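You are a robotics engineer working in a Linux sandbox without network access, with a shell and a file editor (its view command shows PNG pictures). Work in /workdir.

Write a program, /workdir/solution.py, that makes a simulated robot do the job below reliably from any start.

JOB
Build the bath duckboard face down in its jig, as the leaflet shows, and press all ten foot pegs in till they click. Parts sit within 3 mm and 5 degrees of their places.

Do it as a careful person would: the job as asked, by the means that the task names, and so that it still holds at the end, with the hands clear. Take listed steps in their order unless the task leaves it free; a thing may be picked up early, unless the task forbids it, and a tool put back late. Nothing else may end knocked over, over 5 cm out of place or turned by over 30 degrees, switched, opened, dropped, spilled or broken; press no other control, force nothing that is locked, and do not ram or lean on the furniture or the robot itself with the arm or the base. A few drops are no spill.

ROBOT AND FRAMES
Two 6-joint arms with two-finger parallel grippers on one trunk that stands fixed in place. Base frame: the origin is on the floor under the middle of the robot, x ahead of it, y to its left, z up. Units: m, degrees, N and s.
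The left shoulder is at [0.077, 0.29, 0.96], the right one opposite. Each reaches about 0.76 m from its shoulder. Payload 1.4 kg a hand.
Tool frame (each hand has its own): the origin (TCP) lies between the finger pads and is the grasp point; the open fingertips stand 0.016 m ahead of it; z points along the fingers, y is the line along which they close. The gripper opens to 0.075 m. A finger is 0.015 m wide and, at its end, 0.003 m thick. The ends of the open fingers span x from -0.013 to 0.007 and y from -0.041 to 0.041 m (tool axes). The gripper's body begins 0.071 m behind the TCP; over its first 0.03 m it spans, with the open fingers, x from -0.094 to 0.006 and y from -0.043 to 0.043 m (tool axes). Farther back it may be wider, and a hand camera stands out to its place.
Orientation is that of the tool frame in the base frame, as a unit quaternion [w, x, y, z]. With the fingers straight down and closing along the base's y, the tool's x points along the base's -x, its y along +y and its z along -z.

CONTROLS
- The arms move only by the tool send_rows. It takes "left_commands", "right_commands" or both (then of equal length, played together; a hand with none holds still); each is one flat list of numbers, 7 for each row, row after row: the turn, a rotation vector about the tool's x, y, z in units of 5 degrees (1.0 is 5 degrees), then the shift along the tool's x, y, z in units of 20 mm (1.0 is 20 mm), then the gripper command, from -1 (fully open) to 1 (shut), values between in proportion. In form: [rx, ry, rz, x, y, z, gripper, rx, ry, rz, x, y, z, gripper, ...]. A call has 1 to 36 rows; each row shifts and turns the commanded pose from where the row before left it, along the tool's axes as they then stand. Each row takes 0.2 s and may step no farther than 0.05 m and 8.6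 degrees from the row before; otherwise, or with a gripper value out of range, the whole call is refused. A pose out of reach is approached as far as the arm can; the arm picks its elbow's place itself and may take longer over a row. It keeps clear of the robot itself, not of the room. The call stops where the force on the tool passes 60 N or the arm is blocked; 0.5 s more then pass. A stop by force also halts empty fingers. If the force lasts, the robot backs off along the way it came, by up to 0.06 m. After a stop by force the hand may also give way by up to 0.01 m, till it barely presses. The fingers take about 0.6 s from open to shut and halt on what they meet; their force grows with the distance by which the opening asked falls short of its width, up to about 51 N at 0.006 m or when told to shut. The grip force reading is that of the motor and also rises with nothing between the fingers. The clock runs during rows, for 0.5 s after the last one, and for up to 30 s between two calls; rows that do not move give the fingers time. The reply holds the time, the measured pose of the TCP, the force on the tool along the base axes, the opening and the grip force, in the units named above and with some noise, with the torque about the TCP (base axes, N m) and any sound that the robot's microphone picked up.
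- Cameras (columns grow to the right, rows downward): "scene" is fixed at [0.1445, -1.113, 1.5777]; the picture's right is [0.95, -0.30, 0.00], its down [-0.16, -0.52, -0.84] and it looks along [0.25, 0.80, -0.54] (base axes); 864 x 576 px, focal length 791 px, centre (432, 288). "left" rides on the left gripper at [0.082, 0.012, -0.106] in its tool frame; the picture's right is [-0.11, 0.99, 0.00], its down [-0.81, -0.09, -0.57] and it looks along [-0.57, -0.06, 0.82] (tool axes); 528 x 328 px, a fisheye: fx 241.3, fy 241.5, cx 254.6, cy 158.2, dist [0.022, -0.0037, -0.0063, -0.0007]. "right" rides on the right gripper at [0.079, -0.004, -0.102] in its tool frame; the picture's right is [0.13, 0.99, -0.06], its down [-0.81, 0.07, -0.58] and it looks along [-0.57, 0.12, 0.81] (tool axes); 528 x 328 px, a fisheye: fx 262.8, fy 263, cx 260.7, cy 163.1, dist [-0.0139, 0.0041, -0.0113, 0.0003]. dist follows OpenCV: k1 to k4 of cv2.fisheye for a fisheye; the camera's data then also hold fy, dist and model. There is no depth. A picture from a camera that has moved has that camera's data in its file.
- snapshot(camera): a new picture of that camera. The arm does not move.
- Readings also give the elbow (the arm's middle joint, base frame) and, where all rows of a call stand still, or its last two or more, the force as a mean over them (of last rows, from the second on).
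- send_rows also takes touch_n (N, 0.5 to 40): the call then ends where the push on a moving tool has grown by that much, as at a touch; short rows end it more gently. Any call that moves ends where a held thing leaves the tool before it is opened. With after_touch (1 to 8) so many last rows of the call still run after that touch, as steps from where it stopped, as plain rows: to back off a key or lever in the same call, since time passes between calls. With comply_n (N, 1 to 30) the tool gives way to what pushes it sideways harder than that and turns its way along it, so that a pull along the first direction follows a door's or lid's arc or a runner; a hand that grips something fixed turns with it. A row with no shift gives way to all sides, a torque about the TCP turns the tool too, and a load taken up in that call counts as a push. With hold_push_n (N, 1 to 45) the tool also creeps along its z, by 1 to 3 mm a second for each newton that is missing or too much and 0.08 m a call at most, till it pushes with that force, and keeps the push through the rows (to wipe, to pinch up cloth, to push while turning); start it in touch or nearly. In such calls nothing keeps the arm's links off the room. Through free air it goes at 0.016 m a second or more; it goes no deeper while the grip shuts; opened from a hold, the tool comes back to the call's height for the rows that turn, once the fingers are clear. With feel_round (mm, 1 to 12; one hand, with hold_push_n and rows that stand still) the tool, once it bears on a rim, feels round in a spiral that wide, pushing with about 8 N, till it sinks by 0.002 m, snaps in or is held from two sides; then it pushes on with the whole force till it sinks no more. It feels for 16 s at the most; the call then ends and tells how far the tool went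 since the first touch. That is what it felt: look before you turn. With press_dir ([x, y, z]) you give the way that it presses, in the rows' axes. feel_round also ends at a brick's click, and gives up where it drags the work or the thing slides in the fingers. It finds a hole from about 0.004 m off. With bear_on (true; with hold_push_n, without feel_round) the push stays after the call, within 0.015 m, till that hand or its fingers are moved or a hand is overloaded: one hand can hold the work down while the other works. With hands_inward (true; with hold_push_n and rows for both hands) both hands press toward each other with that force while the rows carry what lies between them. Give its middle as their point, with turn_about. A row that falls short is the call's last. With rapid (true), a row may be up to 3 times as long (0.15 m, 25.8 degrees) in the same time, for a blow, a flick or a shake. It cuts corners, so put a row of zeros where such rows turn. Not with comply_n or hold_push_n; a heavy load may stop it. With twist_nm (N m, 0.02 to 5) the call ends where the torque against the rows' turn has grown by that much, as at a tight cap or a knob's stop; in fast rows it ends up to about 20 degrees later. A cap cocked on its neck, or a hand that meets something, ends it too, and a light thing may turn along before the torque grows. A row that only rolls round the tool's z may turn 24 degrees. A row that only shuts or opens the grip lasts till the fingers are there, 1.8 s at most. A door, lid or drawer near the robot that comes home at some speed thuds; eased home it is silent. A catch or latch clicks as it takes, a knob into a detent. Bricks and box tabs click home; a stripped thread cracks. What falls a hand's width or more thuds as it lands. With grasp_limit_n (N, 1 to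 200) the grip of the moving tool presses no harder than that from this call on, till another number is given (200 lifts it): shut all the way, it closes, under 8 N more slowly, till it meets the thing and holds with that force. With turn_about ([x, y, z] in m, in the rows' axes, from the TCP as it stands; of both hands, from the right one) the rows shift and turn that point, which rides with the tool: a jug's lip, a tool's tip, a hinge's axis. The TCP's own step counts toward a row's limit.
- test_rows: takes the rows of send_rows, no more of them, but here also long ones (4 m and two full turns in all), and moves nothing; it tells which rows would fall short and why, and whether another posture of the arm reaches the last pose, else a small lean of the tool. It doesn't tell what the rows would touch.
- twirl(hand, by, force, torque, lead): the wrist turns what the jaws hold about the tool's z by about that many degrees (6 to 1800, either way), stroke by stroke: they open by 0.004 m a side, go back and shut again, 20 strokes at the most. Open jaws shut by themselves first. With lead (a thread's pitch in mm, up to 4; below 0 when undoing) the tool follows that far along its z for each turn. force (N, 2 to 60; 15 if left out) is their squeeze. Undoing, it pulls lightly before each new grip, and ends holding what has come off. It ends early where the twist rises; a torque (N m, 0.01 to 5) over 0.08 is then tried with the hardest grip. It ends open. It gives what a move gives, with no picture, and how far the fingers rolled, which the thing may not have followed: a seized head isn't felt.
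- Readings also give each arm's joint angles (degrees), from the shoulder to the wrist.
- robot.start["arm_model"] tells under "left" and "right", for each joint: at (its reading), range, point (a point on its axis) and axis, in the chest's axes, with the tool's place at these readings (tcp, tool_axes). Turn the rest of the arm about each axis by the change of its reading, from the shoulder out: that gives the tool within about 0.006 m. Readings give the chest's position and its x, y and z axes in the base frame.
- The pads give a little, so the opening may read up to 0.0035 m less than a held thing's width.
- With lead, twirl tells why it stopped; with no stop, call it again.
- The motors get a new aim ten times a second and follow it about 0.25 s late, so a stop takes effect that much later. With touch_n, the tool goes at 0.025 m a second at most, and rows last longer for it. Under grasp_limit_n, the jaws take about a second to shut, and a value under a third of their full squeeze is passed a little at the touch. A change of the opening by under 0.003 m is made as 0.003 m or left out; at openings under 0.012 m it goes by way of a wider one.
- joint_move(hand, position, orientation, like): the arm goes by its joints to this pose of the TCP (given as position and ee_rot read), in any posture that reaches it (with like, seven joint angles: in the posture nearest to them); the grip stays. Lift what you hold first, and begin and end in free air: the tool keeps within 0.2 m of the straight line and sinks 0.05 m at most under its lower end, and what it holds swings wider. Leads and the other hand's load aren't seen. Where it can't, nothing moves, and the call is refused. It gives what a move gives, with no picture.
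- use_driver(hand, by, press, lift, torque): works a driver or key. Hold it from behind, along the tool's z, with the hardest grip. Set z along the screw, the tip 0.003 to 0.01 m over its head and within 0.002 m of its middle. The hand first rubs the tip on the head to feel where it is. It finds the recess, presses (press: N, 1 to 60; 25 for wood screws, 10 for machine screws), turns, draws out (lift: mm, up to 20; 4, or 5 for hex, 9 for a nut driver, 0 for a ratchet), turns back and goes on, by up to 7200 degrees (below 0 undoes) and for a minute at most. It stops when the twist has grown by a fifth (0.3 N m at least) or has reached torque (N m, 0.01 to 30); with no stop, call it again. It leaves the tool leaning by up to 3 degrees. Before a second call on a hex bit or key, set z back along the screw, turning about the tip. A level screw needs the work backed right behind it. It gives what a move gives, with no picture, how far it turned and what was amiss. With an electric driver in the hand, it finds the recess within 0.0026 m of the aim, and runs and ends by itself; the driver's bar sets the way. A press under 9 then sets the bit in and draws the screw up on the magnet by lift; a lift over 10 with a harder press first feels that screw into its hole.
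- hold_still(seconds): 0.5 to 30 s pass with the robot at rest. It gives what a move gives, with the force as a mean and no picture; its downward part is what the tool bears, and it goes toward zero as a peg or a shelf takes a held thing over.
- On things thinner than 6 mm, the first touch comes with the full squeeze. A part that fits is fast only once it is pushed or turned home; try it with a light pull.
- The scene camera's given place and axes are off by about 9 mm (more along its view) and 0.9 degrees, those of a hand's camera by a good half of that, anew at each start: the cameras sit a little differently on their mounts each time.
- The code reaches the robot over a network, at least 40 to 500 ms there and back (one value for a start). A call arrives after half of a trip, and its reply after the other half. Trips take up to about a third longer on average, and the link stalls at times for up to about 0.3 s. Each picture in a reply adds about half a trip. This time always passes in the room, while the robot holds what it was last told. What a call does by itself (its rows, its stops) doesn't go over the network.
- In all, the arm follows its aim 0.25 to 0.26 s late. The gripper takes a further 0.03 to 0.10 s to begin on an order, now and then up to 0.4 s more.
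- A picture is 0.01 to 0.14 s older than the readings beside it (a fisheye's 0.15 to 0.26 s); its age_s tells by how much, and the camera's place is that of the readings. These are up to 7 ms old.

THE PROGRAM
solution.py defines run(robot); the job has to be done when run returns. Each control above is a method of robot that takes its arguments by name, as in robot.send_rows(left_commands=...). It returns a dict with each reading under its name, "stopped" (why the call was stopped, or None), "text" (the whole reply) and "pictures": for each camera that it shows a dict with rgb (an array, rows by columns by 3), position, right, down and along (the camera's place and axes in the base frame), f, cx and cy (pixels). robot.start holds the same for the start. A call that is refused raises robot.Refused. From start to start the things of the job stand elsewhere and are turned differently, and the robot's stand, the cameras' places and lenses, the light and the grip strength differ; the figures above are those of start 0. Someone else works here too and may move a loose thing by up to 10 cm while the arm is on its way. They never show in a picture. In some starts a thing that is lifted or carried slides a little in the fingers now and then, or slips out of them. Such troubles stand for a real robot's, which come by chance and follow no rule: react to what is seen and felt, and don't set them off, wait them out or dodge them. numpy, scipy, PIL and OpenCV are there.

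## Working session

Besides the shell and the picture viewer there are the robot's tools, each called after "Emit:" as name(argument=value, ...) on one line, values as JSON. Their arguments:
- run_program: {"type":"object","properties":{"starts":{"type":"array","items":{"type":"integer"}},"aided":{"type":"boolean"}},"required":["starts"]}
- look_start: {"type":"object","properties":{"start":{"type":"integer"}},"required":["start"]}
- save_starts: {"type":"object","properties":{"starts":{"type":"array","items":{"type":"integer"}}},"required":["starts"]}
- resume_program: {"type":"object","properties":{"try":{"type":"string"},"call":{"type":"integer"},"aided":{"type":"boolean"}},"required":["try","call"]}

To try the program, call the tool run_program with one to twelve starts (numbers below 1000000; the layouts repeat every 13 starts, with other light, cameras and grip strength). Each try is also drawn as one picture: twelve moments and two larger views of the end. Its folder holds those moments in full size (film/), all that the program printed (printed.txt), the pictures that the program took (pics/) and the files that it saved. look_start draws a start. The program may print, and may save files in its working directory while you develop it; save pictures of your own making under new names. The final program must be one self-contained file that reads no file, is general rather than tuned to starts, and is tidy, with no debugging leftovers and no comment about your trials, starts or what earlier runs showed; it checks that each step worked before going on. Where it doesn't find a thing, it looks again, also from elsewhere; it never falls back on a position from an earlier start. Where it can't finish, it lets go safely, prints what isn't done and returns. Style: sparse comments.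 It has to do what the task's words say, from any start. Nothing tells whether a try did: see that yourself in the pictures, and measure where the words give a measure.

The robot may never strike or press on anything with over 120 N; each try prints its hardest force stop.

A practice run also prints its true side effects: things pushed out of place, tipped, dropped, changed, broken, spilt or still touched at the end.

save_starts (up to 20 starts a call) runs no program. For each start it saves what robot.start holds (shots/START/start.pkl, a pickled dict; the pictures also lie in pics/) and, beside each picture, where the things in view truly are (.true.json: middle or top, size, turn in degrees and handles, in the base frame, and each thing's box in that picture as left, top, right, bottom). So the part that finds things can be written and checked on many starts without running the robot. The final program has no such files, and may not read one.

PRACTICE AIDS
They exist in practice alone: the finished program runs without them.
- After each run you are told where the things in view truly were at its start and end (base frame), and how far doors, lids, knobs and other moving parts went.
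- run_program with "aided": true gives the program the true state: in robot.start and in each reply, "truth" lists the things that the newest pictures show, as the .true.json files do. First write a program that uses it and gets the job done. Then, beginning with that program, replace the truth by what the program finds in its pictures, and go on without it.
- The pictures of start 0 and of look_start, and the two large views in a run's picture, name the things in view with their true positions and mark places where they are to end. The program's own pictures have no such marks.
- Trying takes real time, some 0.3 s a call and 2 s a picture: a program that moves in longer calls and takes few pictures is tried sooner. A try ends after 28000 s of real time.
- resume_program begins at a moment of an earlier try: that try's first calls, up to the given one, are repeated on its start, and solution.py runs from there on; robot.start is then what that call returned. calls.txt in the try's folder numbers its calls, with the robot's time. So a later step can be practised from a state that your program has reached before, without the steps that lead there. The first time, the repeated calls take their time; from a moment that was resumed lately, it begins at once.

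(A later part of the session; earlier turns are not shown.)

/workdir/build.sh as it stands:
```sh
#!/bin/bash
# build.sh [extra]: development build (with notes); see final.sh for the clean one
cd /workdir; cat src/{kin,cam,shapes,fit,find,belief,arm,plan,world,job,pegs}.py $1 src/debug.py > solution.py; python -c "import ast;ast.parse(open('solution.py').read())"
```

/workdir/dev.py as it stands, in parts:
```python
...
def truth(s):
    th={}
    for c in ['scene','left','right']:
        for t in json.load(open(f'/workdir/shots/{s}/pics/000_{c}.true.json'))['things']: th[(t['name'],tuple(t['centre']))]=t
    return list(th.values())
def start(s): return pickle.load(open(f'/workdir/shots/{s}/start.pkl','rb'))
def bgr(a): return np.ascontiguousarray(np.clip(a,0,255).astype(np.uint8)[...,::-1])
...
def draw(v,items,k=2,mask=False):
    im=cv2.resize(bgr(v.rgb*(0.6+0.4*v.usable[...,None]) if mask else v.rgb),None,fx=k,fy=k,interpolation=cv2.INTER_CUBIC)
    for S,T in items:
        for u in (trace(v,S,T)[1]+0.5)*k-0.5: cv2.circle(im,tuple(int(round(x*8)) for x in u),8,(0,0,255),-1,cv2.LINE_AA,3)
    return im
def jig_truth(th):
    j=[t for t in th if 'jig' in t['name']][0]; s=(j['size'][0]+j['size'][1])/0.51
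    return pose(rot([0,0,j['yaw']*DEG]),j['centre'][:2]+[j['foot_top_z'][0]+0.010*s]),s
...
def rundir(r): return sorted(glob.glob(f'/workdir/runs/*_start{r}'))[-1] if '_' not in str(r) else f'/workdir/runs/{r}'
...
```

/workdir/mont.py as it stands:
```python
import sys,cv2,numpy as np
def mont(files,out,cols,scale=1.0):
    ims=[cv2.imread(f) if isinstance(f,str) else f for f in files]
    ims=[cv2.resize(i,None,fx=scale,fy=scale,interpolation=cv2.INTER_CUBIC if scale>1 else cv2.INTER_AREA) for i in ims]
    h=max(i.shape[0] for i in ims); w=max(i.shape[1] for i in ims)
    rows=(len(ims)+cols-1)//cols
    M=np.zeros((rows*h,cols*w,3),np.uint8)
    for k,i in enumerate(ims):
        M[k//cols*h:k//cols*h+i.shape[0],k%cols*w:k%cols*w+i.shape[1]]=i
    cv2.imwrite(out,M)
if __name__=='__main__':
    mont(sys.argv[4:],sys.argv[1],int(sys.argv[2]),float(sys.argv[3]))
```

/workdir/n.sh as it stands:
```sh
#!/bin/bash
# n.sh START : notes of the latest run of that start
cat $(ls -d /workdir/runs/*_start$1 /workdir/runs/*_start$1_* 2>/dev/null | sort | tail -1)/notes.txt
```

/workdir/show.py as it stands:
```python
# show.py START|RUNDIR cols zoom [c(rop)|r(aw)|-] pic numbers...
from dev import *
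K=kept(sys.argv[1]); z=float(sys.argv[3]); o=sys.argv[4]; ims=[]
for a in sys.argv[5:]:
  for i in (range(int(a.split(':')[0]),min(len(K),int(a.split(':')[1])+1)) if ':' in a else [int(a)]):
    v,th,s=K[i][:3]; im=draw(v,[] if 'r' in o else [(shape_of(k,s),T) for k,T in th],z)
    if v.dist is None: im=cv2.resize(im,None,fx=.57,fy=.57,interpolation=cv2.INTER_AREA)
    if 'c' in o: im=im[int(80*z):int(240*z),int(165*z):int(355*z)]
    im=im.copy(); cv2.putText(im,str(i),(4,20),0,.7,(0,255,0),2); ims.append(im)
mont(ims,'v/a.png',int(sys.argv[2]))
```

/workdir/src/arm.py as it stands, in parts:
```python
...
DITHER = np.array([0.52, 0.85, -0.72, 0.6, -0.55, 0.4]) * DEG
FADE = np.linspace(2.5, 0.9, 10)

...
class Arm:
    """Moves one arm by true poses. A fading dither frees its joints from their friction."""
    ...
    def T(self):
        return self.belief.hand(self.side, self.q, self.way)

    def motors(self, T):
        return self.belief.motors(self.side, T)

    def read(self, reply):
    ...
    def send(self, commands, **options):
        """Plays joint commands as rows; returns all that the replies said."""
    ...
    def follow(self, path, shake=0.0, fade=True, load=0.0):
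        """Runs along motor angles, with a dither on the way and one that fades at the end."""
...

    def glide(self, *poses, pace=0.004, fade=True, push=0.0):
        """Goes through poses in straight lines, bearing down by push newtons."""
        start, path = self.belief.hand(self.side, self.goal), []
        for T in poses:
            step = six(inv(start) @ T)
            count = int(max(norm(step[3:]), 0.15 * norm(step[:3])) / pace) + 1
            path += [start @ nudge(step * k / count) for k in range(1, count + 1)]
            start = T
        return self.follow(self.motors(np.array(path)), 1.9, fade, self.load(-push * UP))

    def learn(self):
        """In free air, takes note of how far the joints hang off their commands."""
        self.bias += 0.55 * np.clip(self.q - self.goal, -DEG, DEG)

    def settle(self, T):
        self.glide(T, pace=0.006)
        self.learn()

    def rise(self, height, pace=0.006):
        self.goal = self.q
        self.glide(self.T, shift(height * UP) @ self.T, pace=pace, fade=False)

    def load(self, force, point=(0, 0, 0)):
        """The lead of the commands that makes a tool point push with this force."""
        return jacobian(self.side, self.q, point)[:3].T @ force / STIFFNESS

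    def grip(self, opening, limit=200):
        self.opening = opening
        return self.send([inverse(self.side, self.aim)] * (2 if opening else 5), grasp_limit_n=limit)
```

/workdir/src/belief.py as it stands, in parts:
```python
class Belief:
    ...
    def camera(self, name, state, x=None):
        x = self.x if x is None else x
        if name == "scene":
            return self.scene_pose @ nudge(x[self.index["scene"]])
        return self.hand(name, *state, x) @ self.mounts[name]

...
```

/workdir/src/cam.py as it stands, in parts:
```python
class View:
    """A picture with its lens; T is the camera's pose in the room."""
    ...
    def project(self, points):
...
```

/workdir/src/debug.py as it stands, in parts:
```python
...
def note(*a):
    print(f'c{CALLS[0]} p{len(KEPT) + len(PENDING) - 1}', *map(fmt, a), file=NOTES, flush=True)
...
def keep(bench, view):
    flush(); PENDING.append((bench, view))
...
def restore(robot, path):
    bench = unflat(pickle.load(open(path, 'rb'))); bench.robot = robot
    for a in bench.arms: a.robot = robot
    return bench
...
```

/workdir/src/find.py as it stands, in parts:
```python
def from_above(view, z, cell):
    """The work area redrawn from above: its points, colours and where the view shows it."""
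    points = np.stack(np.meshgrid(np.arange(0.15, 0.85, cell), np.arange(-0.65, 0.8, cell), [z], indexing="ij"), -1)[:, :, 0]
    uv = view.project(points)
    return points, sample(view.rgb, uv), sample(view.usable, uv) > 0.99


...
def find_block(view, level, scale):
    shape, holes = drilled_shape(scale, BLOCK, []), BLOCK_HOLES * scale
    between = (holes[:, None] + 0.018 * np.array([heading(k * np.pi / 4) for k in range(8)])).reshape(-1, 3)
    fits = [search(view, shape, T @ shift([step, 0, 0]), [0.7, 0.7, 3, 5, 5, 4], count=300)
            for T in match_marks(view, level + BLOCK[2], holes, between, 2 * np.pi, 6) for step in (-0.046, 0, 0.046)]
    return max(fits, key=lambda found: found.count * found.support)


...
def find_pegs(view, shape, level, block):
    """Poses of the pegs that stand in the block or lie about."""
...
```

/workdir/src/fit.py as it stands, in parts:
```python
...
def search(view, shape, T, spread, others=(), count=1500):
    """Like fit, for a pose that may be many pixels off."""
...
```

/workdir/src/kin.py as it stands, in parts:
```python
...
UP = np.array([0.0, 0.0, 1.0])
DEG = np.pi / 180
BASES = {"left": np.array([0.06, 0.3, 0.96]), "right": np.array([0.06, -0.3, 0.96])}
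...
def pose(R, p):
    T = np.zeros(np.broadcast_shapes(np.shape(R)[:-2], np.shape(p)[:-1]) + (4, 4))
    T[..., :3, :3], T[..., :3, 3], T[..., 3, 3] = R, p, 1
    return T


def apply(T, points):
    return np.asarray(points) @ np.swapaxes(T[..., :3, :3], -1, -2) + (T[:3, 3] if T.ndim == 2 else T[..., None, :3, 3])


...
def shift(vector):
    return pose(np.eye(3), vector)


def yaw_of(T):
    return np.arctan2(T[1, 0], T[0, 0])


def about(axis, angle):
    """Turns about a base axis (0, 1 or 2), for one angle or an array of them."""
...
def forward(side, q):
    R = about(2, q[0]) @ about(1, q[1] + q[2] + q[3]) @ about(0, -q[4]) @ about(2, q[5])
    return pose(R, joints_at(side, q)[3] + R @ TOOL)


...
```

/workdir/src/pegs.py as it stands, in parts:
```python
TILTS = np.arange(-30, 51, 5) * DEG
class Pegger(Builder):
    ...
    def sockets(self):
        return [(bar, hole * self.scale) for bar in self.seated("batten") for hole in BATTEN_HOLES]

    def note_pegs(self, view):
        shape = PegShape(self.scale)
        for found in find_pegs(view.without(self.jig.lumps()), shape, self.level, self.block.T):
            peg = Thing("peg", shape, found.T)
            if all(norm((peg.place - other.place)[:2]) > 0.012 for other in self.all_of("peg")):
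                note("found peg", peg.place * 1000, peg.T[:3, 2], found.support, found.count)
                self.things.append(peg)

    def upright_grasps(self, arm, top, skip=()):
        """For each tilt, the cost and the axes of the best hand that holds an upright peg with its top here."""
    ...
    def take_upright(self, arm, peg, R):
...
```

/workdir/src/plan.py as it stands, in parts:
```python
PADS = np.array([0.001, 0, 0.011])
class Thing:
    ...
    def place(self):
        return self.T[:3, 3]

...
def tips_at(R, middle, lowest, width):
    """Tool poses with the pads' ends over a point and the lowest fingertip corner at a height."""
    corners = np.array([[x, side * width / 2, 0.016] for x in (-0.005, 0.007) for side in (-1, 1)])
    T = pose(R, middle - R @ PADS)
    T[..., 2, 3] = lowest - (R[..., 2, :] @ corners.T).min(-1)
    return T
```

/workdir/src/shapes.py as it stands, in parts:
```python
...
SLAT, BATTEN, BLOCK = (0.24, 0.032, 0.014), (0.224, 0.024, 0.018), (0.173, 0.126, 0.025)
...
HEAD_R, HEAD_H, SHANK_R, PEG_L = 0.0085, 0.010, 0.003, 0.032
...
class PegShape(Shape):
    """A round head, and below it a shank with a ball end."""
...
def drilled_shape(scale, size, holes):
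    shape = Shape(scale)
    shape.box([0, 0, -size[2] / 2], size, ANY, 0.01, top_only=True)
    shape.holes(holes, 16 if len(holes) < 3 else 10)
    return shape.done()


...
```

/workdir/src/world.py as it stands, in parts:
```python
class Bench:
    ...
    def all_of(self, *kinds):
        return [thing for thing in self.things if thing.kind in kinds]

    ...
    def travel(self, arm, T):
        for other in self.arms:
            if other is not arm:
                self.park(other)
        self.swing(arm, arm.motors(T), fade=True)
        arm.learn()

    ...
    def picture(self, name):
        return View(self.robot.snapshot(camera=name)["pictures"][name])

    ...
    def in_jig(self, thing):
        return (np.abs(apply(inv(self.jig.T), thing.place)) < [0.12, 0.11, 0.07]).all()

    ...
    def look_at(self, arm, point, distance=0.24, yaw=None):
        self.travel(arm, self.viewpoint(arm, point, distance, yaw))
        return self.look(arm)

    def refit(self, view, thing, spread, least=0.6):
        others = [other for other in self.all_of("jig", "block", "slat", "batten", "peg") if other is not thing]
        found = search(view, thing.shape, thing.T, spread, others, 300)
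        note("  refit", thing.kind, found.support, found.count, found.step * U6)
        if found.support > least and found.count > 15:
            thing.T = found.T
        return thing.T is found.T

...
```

```bash
cd /workdir; cat > t14.py <<'E'
from dev import *
np.set_printoptions(precision=1)
for s in (6,3,0):
    log=pickle.load(open(rundir(s)+'/log.pkl','rb'))
    tip=lambda q,q0: apply(forward('right',q),[0,0,.03])@about(2,q0[0])*1000
    for pi in range(4):
        L=[e for e in log if e[0]==pi]
        hov=np.array([tip(e[4],e[1])-tip(e[1],e[1]) for e in L]); end=np.array([tip(e[5],e[1])-tip(e[2],e[1]) for e in L])
        X=np.array([np.r_[1,e[3][1:4]-[.9,.45,.35]] for e in L]); c=np.linalg.lstsq(X,end,rcond=None)[0]
        print(s,pi,'hover sd',hov[1:].std(0),'| x',c[:,0],'z',c[:,2],'res',(end-X@c).std(0,ddof=4),'dq',(L[0][2]-L[0][1])[1:4]/DEG,'bias',np.mean([e[6][1:4] for e in L],0)/DEG)
E
python t14.py
```

```text
6 0 hover sd [0.8 0.5 0.3] | x [ 0.7 -4.4 -4.8  3.9] z [ 0.8 -6.3 -1.8 -1.8] res [1.  0.3 0.8] dq [ 0.8  0.9 -1.7] bias [0.1 0.2 0. ]
6 1 hover sd [1.4 0.9 2. ] | x [-0.2 -1.2 -7.8  5.5] z [  0.9  -5.9 -10.9   3.5] res [0.9 0.7 2.3] dq [ 0.3  0.7 -1. ] bias [ 0.1  0.4 -0.2]
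6 2 hover sd [1.2 0.6 2.2] | x [ 0.4 -2.2 -5.   2.6] z [ 2.7 -7.5 -4.5  2.3] res [1.2 0.5 2.7] dq [ 0.5  0.5 -1. ] bias [ 0.3 -0.1  0. ]
6 3 hover sd [0.8 0.7 1.1] | x [ 0.2 -3.3 -6.5  1.6] z [ 0.8 -8.2 -5.4 -0.8] res [0.7 0.5 0.7] dq [ 1.   0.7 -1.8] bias [ 0.3  0.  -0.2]
3 0 hover sd [1.  0.4 0.7] | x [-0.8 -2.5 -6.3  5. ] z [ 0.4 -5.3 -2.1 -0.3] res [0.8 0.3 0.8] dq [ 0.6  0.7 -1.3] bias [ 0.1  0.2 -0.1]
3 1 hover sd [0.9 1.  2.2] | x [ 0.5 -2.2 -5.7  1.8] z [ 3.1 -8.2 -4.6 -2.3] res [0.7 0.6 1.2] dq [ 0.6  1.2 -1.8] bias [-0.1  0.9 -0.5]
3 2 hover sd [1.2 0.6 2.5] | x [ 0.  -1.2 -4.3  1.7] z [  3.6  -7.8 -10.    0.5] res [0.6 0.8 1.3] dq [ 0.5  0.5 -0.9] bias [-0.2  1.1 -0.6]
3 3 hover sd [0.9 0.8 0.5] | x [-0.7 -0.3 -6.4  1.6] z [ 0.2 -5.9 -5.8  1.9] res [0.7 0.3 0.3] dq [ 1.   0.8 -1.8] bias [-0.2  0.7 -0.5]
0 0 hover sd [0.9 0.5 0.8] | x [-0.5 -2.3 -5.8  6. ] z [ 0.6 -4.9 -3.1 -0. ] res [0.8 0.4 0.5] dq [ 0.6  0.7 -1.2] bias [ 0.1  0.2 -0.1]
0 1 hover sd [1.3 1.1 2.1] | x [ 0.1 -2.2 -6.5  4.6] z [ 1.4 -9.  -7.2 -1.6] res [1.  0.8 1.5] dq [ 0.3  0.6 -0.9] bias [ 0.1  0.4 -0.2]
0 2 hover sd [1.1 1.1 3.2] | x [ 0.6 -2.3 -3.5  3.2] z [  2.7 -10.8  -2.3   1.2] res [1.2 0.8 2.6] dq [ 0.7  0.7 -1.4] bias [ 0.3  0.2 -0. ]
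0 3 hover sd [0.8 0.8 0.8] | x [-0.3 -1.1 -5.2  3.4] z [-0.3 -7.7 -6.1  0.9] res [0.4 0.6 1. ] dq [ 1.1  0.8 -2. ] bias [ 0.3  0.1 -0.3]
```

```bash
cd /workdir
python - <<'E'
import re
p='src/arm.py'; s=open(p).read()
s=s.replace('''FADE = np''','''FRICTION = np.array([0.25, 1.0, 0.45, 0.35, 0.5, 0.3]) * DEG
FADE = np''')
s=s.replace('''    def learn(self):
        """In free air, takes note of how far the joints hang off their commands."""
        self.bias += 0.55 * np.clip(self.q - self.goal, -DEG, DEG)

    def settle(self, T):
        self.glide(T, pace=0.006)
        self.learn()
''','''    def slide(self, T, pace=0.003):
        """Goes straight without a dither, the commands ahead by the joints' friction."""
        path = self.line([T], pace)
        self.way, self.goal = np.tanh((path[-1] - self.goal) / (0.15 * DEG)), path[-1]
        self.send(path - self.bias + FRICTION * self.way)

    def learn(self, gain):
        """In free air, takes note of how far the joints hang off their commands."""
        self.bias += gain * np.clip(self.q - self.goal, -DEG, DEG)

    def settle(self, T):
        self.glide(T, pace=0.006)
        self.learn(0.3)
''')
s=s.replace('''    def glide(self, *poses, pace=0.004, fade=True, push=0.0):
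        """Goes through poses in straight lines, bearing down by push newtons."""
        start,''','''    def line(self, poses, pace):
        start,''')
s=s.replace('''        return self.follow(self.motors(np.array(path)), 1.9, fade, self.load(-push * UP))
''','''        return self.motors(np.array(path))

    def glide(self, *poses, pace=0.004, fade=True, push=0.0):
        """Goes through poses in straight lines, bearing down by push newtons."""
        return self.follow(self.line(poses, pace), 1.9, fade, self.load(-push * UP))
''')
open(p,'w').write(s)
p='src/world.py'; s=open(p).read(); s=s.replace('arm.learn()','arm.learn(0.55)'); open(p,'w').write(s)
E
cat > src/x8.py <<'E'
def run(robot):
    job = restore(robot, '/workdir/runs/014_start6/batten.pkl')
    arm = job.arms[1]
    arm.rise = lambda h, pace=0: arm.slide(shift(h * UP) @ arm.T, 0.005)
    job.note_pegs(job.look_at(arm, apply(job.block.T, [-0.03, 0, 0]), 0.26))
    for n, k in enumerate(np.argsort([norm(apply(o.T, h) - BASES['right']) for o, h in job.sockets()])[[0, 3]]):
        owner, hole = job.sockets()[k]
        peg = max([p for p in job.all_of("peg") if p.T[2, 2] > .9 and not job.in_jig(p)], key=lambda p: p.place[0])
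        c1, R1 = job.upright_grasps(arm, peg.place, [peg]); c2, R2 = job.upright_grasps(arm, apply(owner.T, hole + HEAD_H * UP))
        best = (c1 + c2 + ((TILTS - n * .75) / .3) ** 2).argmin(); note('tilt', TILTS[best] / DEG, c1[best], c2[best])
        job.take_upright(arm, peg, R1[best]); R = R2[best]
        length = PEG_L * job.scale
        ax = about(2, yaw_of(R) + np.pi)
        def over(height, off=(0, 0)):
            return pose(R, apply(owner.T, hole) + ax @ [*off, 0] * .001 + height * UP - R @ apply(arm.hold, -length * UP))
        def miss():
            return (apply(arm.T @ arm.hold, -length * UP) - apply(owner.T, hole)) @ ax * 1000
        def look(spread):
            view = job.look(arm)
            peg.T = arm.T @ arm.hold
            if spread and job.refit(view, peg, spread): arm.hold = inv(arm.T) @ peg.T
            job.refit(view, owner, [0.3, 0.2, 0.3, 1, 1, 0.3])
        def shot():
            v = job.picture('right'); v.T = job.belief.camera('right', (arm.q, arm.way)); keep(job, v)
        def press(q, forces):
            for force in forces:
                arm.send([q + arm.load(-force * k * UP, PADS) for k in (0.85, 1, 1)])
                note("push", force, miss(), arm.reply[arm.side + "_force"], arm.width * 1000, str([k for k in arm.reply if 'right' not in k and 'left' not in k][6:])); shot()
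            arm.send([q + arm.load(-force * k * UP, PADS) for k in (0.6, 0.3, 0.1, 0.02)])
        job.travel(arm, over(0.025))
        look([1.5, 3, 0.1, 1, 0.7, 1])
        for _ in range(4):
            arm.settle(over(.007)); a = miss(); look([0.3, 0.5, 0.1, 0.3, 0.3, 0.3])
            arm.slide(over(-.011)); note('trial', a, miss())
            if miss()[2] < -4: break
        shot()
        if n == 0:
            arm.slide(over(-.024)); note('deep', miss()); shot()
            press(arm.q - arm.bias, (5, 10, 15, 22, 30))
            note('relaxed', miss())
        arm.grip(0.03); arm.held = None; shot()
        arm.rise(0.03); shot()
        if n == 1:
            arm.opening = 0
            top = apply(owner.T, hole + .014 * UP)
            arm.settle(tips_at(R, top, top[2] + .008, 0)); shot()
            arm.slide(tips_at(R, top, top[2] - .006, 0)); shot()
            press(arm.q - arm.bias, (10, 20, 30))
            arm.rise(0.03); shot()
E
./build.sh src/x8.py
```

```text
(no output)
```

Emit:
resume_program(try="014_start6", call=150)

```text
start 6: the program ran to its end; ended at 511 s after 69 calls; force stops 0; side effects: none; picture: runs/019_start6/film.png
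truly, at the start (base frame, m): duckboard jig middle [0.512, 0.114, 0.753], turned -84.0 degrees; cypress slat middle [0.495, 0.279, 0.745], turned -180.0 degrees; cypress slat middle [0.517, 0.338, 0.745], turned 178.0 degrees; cypress slat middle [0.489, 0.402, 0.745], turned -180.0 degrees; cypress slat middle [0.498, 0.449, 0.745], turned 180.0 degrees; cypress slat middle [0.491, 0.502, 0.745], turned -178.0 degrees; notched batten middle [0.518, -0.056, 0.747], turned 92.0 degrees; notched batten middle [0.529, -0.097, 0.747], turned -85.0 degrees; foot peg middle [0.431, -0.163, 0.757], turned 97.0 degrees; foot peg middle [0.433, -0.207, 0.757], turned -81.0 degrees; foot peg middle [0.435, -0.251, 0.757], turned -88.0 degrees; foot peg middle [0.474, -0.162, 0.757], turned -51.0 degrees; foot peg middle [0.476, -0.205, 0.757], turned 176.0 degrees; foot peg middle [0.478, -0.249, 0.757], turned -88.0 degrees; foot peg middle [0.652, -0.142, 0.746], turned 171.0 degrees; foot peg middle [0.548, -0.33, 0.739], turned -29.0 degrees
truly, at the end (base frame, m): duckboard jig middle [0.512, 0.114, 0.753], turned -84.0 degrees; cypress slat middle [0.59, 0.123, 0.754], turned -84.0 degrees; cypress slat middle [0.512, 0.114, 0.754], turned 96.0 degrees; cypress slat middle [0.551, 0.119, 0.754], turned 96.0 degrees; cypress slat middle [0.434, 0.105, 0.754], turned 96.0 degrees; cypress slat middle [0.473, 0.11, 0.754], turned 96.0 degrees; notched batten middle [0.519, 0.053, 0.765], turned 96.0 degrees; notched batten middle [0.505, 0.174, 0.765], turned -84.0 degrees; foot peg middle [0.431, -0.163, 0.757], turned 97.0 degrees; foot peg middle [0.433, -0.207, 0.757], turned -81.0 degrees; foot peg middle [0.435, -0.251, 0.757], turned -88.0 degrees; foot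 peg middle [0.474, -0.162, 0.757], turned -51.0 degrees; foot peg middle [0.427, 0.165, 0.768], turned -143.0 degrees; foot peg middle [0.44, 0.045, 0.768], turned 42.0 degrees; foot peg middle [0.652, -0.142, 0.746], turned 171.0 degrees; foot peg middle [0.548, -0.33, 0.739], turned -29.0 degrees
```

```bash
cd /workdir; ./n.sh 6 | grep -v "  jig\|found" | cut -c1-170 | grep -v "^ "
```

```text
c3 p0 tilt 0.00 0.14 0.12
c5 p1   refit peg 1.00 23 [0.25 -0.07 0.00 1.7 2.5 -0.19]
c7 p2   refit peg 1.00 23 [-0.02 -0.03 0.00 -0.21 -0.56 -0.19]
c7 p2 at grasp [-0.13 -0.02 0.17 -0.35 0.61 -1.9]
c8 p2 closed 13.70
c12 p3   refit peg 0.76 19 [0.05 5.3 -0.00 1.4 0.05 0.93]
c12 p3   refit batten 1.00 53 [-0.01 0.01 0.02 -0.06 -0.10 -0.00]
c14 p4   refit peg 0.68 17 [0.01 0.11 0.00 0.08 0.01 0.07]
c14 p4   refit batten 0.96 47 [-0.01 0.01 -0.07 -0.20 0.42 -0.06]
c15 p4 trial [-1.3 0.75 6.4] [-1.5 0.39 -8.4]
c17 p5 deep [-0.56 -0.01 -13.9]
c19 p6 push 5 [-0.51 0.59 -13.9] [3.6 4.2 5.8] 14.40 []
c21 p7 push 10 [-0.17 1.2 -15.4] [-1.7 -2.2 7.9] 14.40 []
c23 p8 push 15 [0.65 1.2 -16.8] [0.90 2.4 13.0] 14.40 []
c25 p9 push 22 [0.28 2.6 -19.5] [-3.7 -2.6 19.9] 14.40 []
c27 p10 SAID heard: snap
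c27 p10 push 30 [-1.2 5.5 -29.1] [-6.0 -3.0 25.1] 14.40 ['pictures']
c29 p11 relaxed [-3.3 1.8 -19.2]
c33 p13 tilt 45.00 0.19 0.00
c36 p14   refit peg 0.78 18 [-0.13 -0.14 0.00 -0.53 2.6 -0.44]
c38 p15   refit peg 0.59 13 [-0.07 0.13 0.00 -0.25 0.17 -0.37]
c38 p15 at grasp [0.19 -0.16 -0.19 1.9 0.22 -2.1]
c39 p15 closed 13.70
c42 p16   refit peg 0.97 34 [-0.04 0.75 -0.00 0.39 -0.15 0.26]
c42 p16   refit batten 0.96 94 [0.13 -0.09 0.13 -0.11 -0.37 0.09]
c44 p17   refit peg 0.84 31 [0.02 -0.09 -0.00 0.01 -0.09 0.08]
c44 p17   refit batten 0.93 91 [0.13 0.00 -0.01 -0.17 -0.07 0.05]
c45 p17 trial [0.33 1.0 7.1] [5.8 1.1 -0.37]
c47 p18   refit peg 0.70 26 [0.07 0.04 0.00 0.02 0.14 0.22]
c47 p18   refit batten 0.91 88 [0.09 -0.07 0.11 -0.07 0.14 0.07]
c48 p18 trial [0.30 -0.30 6.3] [5.2 0.58 -0.28]
c50 p19   refit peg 0.67 24 [-0.05 0.05 -0.00 0.11 -0.18 0.45]
c50 p19   refit batten 0.90 87 [0.11 -0.02 0.02 -0.21 -0.02 0.05]
c51 p19 trial [-0.12 -0.08 7.0] [1.4 0.77 -6.5]
c61 p24 push 10 [13.6 0.50 -3.9] [-2.6 -2.8 8.4] 0.00 []
c63 p25 SAID heard: snap
c63 p25 push 20 [9.7 1.3 -20.6] [-1.2 -2.6 14.3] 0.00 ['pictures']
c65 p26 push 30 [6.3 2.7 -29.6] [0.00 1.5 23.2] 0.00 []
c69 p28 real 227.09 cpu 3.06
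```

```bash
cd /workdir && python show.py 6 5 2 cr 5 6 9 11 13 14 15 19 20 21 22 23 24 25 26 28
```

```text
(no output)
```

View /workdir/v/a.png

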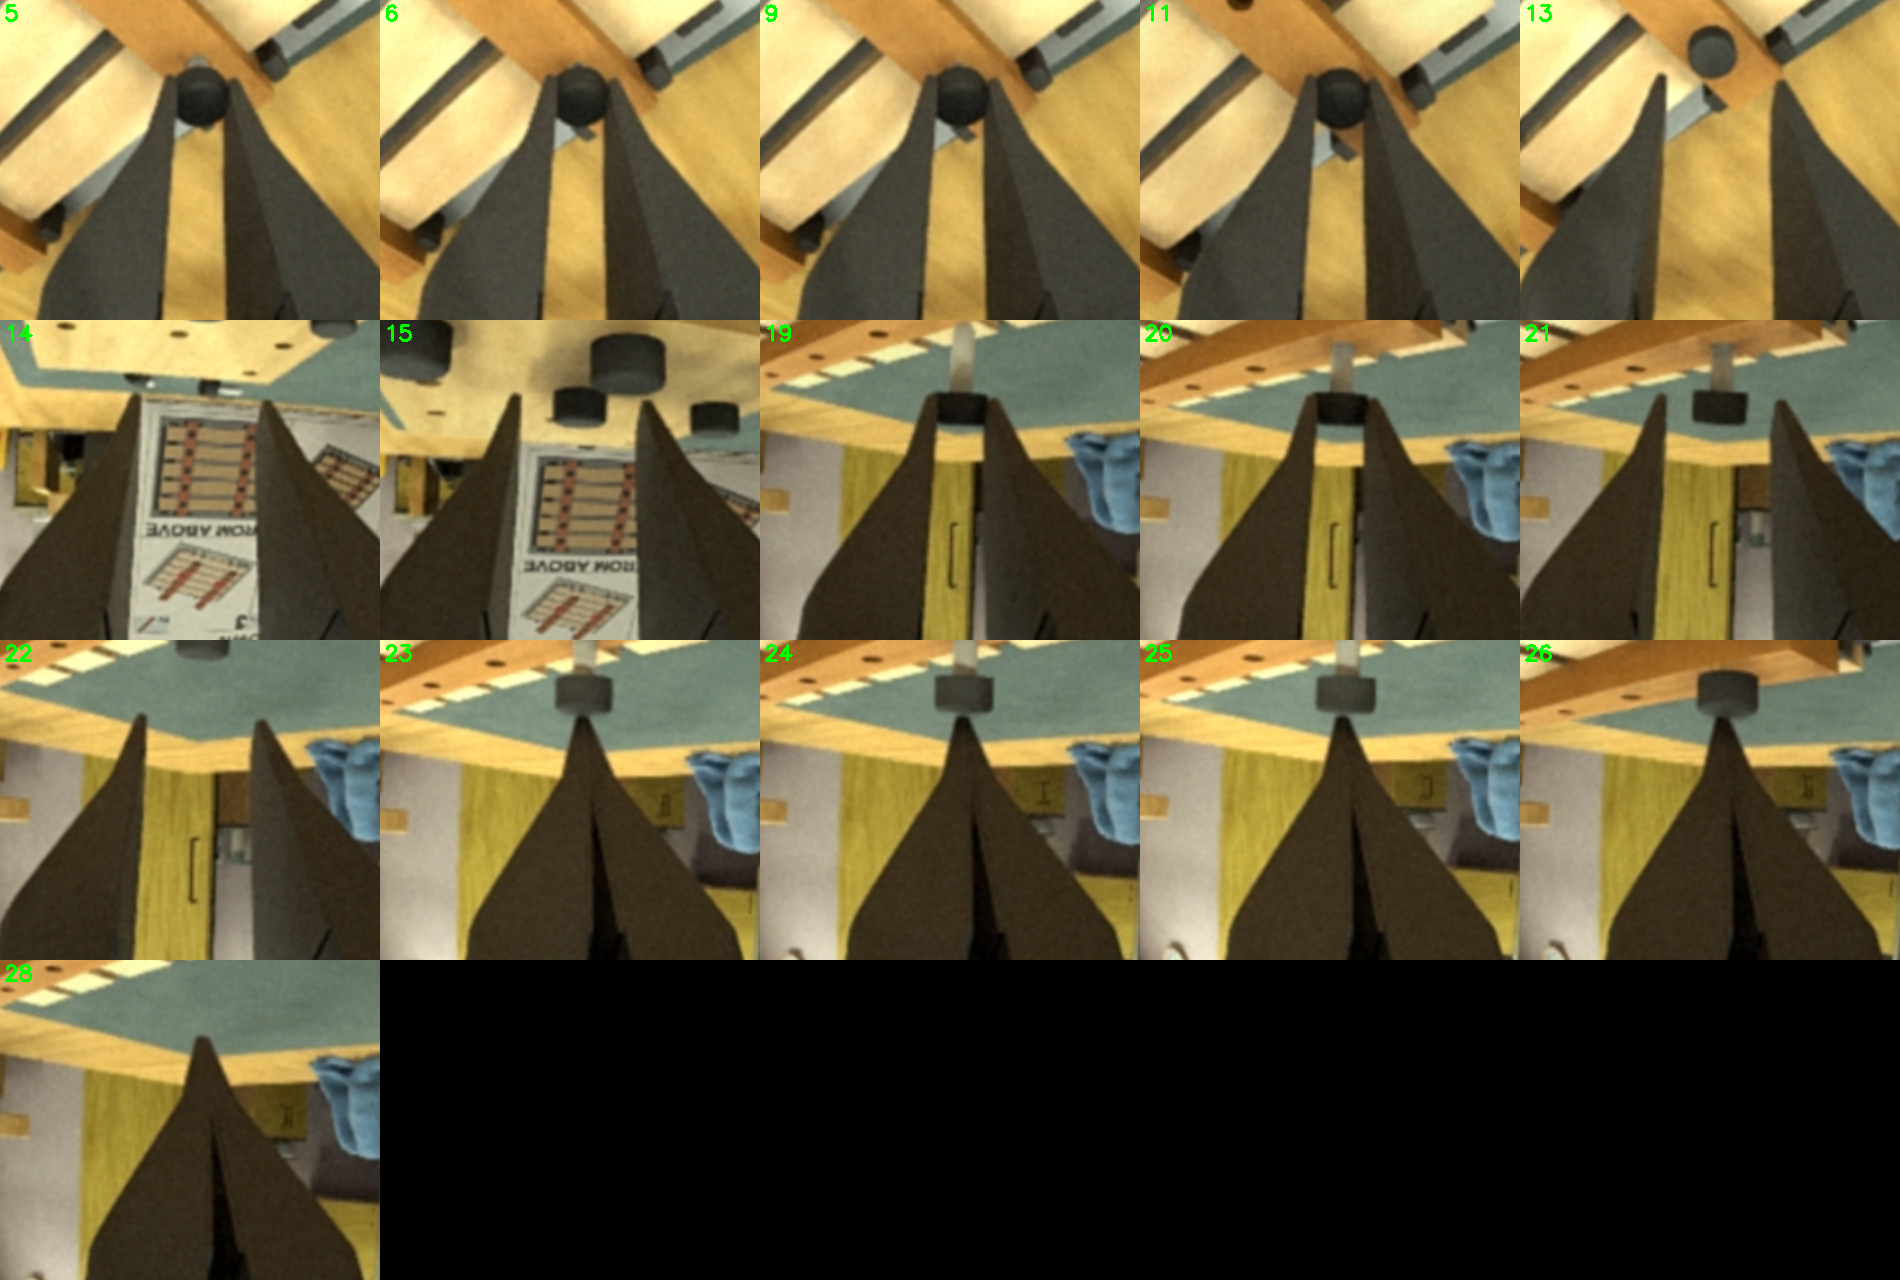

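```bash
cd /workdir
cat t12.py; cat > t15.py <<'E'
from dev import *
ims=[]
for s in range(13):
    st=start(s); v=View(st['pictures']['scene']); th=truth(s); T,sc=jig_truth(th)
    p,rgb,sh=from_above(v,T[2,3]-.01,.0025); ims.append(bgr(rgb[::-1,::-1][20:,60:])); cv2.putText(ims[-1],str(s),(4,20),0,.7,(0,255,0),2)
    for x in (.2,.3,.4): cv2.circle(ims[-1],(int(.8/.0025)-60,int((.85-x)/.0025)-20),2,(0,0,255),-1)
mont(ims,'v/a.png',4)
E
python t15.py
```

```text
from dev import *
import dev,time
cal=pickle.load(open('cal.pkl','rb'));ims=[];O=[]
for s,(B,views) in cal.items():
    sc=B.scale-.005; b=find_block(views[11][0],B.level,B.scale); S=PegShape(sc); BS=drilled_shape(B.scale,BLOCK,[]); line=[]
    for k in (11,12,13,14):
        v=views[k][0]; f=search(v,BS,b.T,[.7,.7,3,5,5,5]); t0=time.time()
        P=find_pegs(v,S,B.level,f.T)
        line.append(f'| {f.support:.2f} h {(f.T[2,3]-B.level)*1e3:.1f} up {sum(p.T[2,2]>.5 for p in P)} lie {sum(p.T[2,2]<.5 for p in P)}')
        if k==11: ims.append(draw(v,[(S,p.T) for p in P]+[(BS,f.T)],1.3)[:280,120:580])
        for p in P:
            if p.T[2,2]<.5 and p.support>.85:
                pt,uv,n,kind=trace(v,S,p.T); o,fd=edge_offsets(v,uv,n,kind,2); o*=np.linalg.norm(p.T[:3,3]-v.T[:3,3])/v.focal[0]*1e3; z=pt[:,2]/sc
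                O.append([np.median(o[m&fd]) for m in (z==0,(kind==1)&(z<-.001)&(z>-HEAD_H+.001),(kind==1)&(z<-HEAD_H+.0005),(kind==0)&(z>-.028),z<-.03)]+[(p.T[2,3]-B.level)*1e3])
    print(s,*line,round(time.time()-t0,1))
print(np.nanmedian(O,0),len(O))
mont(ims,'v/a.png',4,1)
```

View /workdir/v/a.png

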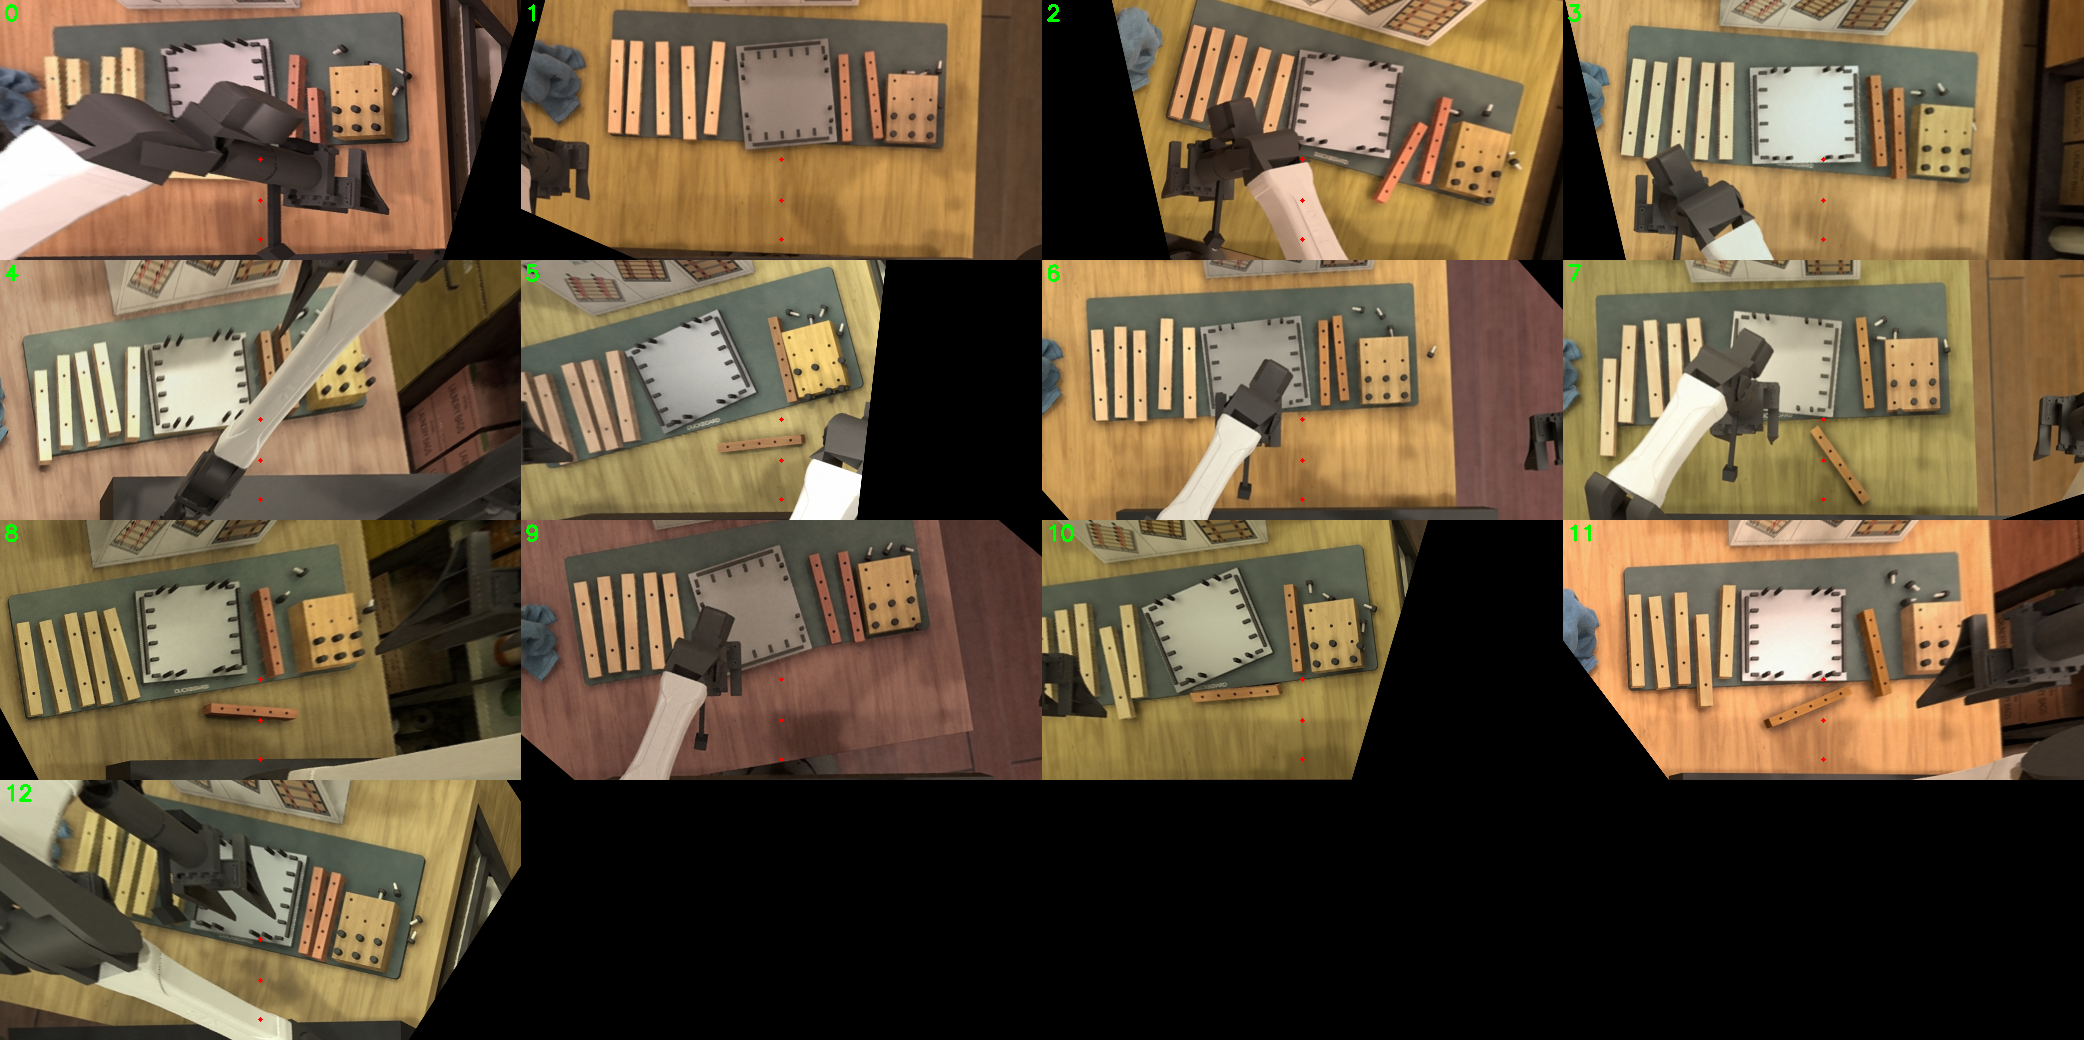

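```bash
cd /workdir && cat > t12.py <<'E'
from dev import *
import dev,time
cal=pickle.load(open('cal.pkl','rb'));ims=[];O=[]
for s,(B,views) in cal.items():
    sc=B.scale-.005; b=find_block(views[11][0],B.level,B.scale); S=PegShape(sc); BS=drilled_shape(B.scale,BLOCK,[]); line=[]
    for k in (11,13,14):
        v=views[k][0]; f=search(v,BS,b.T,[.7,.7,3,5,5,5]); t0=time.time()
        P=find_pegs(v,S,B.level,f.T)
        line.append(f'| up {sum(p.T[2,2]>.5 for p in P)} lie {sum(p.T[2,2]<.5 for p in P)}')
        c=np.int32(v.project(f.T[:3,3]+[.07,-.02,-.02])*1.3); im=np.pad(draw(v,[(S,p.T) for p in P],1.3),((200,200),(200,200),(0,0)))[c[1]+70:c[1]+330,c[0]+40:c[0]+360].copy(); cv2.putText(im,str(s),(4,20),0,.7,(0,255,0),2); ims.append(im)
    print(s,*line,round(time.time()-t0,1))
mont(ims,'v/a.png',6,1)
E
python t12.py
```

```text
0 | up 5 lie 4 | up 2 lie 3 | up 1 lie 2 0.2
1 | up 6 lie 2 | up 1 lie 2 | up 1 lie 1 0.2
2 | up 6 lie 3 | up 5 lie 1 | up 4 lie 0 0.2
3 | up 7 lie 3 | up 4 lie 2 | up 4 lie 3 0.2
4 | up 3 lie 5 | up 3 lie 4 | up 0 lie 3 0.1
6 | up 6 lie 4 | up 2 lie 3 | up 0 lie 4 0.2
7 | up 6 lie 1 | up 2 lie 1 | up 1 lie 1 0.1
8 | up 6 lie 3 | up 5 lie 2 | up 1 lie 3 0.2
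9 | up 5 lie 4 | up 0 lie 2 | up 1 lie 3 0.2
11 | up 6 lie 3 | up 1 lie 2 | up 1 lie 2 0.2
12 | up 6 lie 3 | up 5 lie 1 | up 4 lie 2 0.2
```

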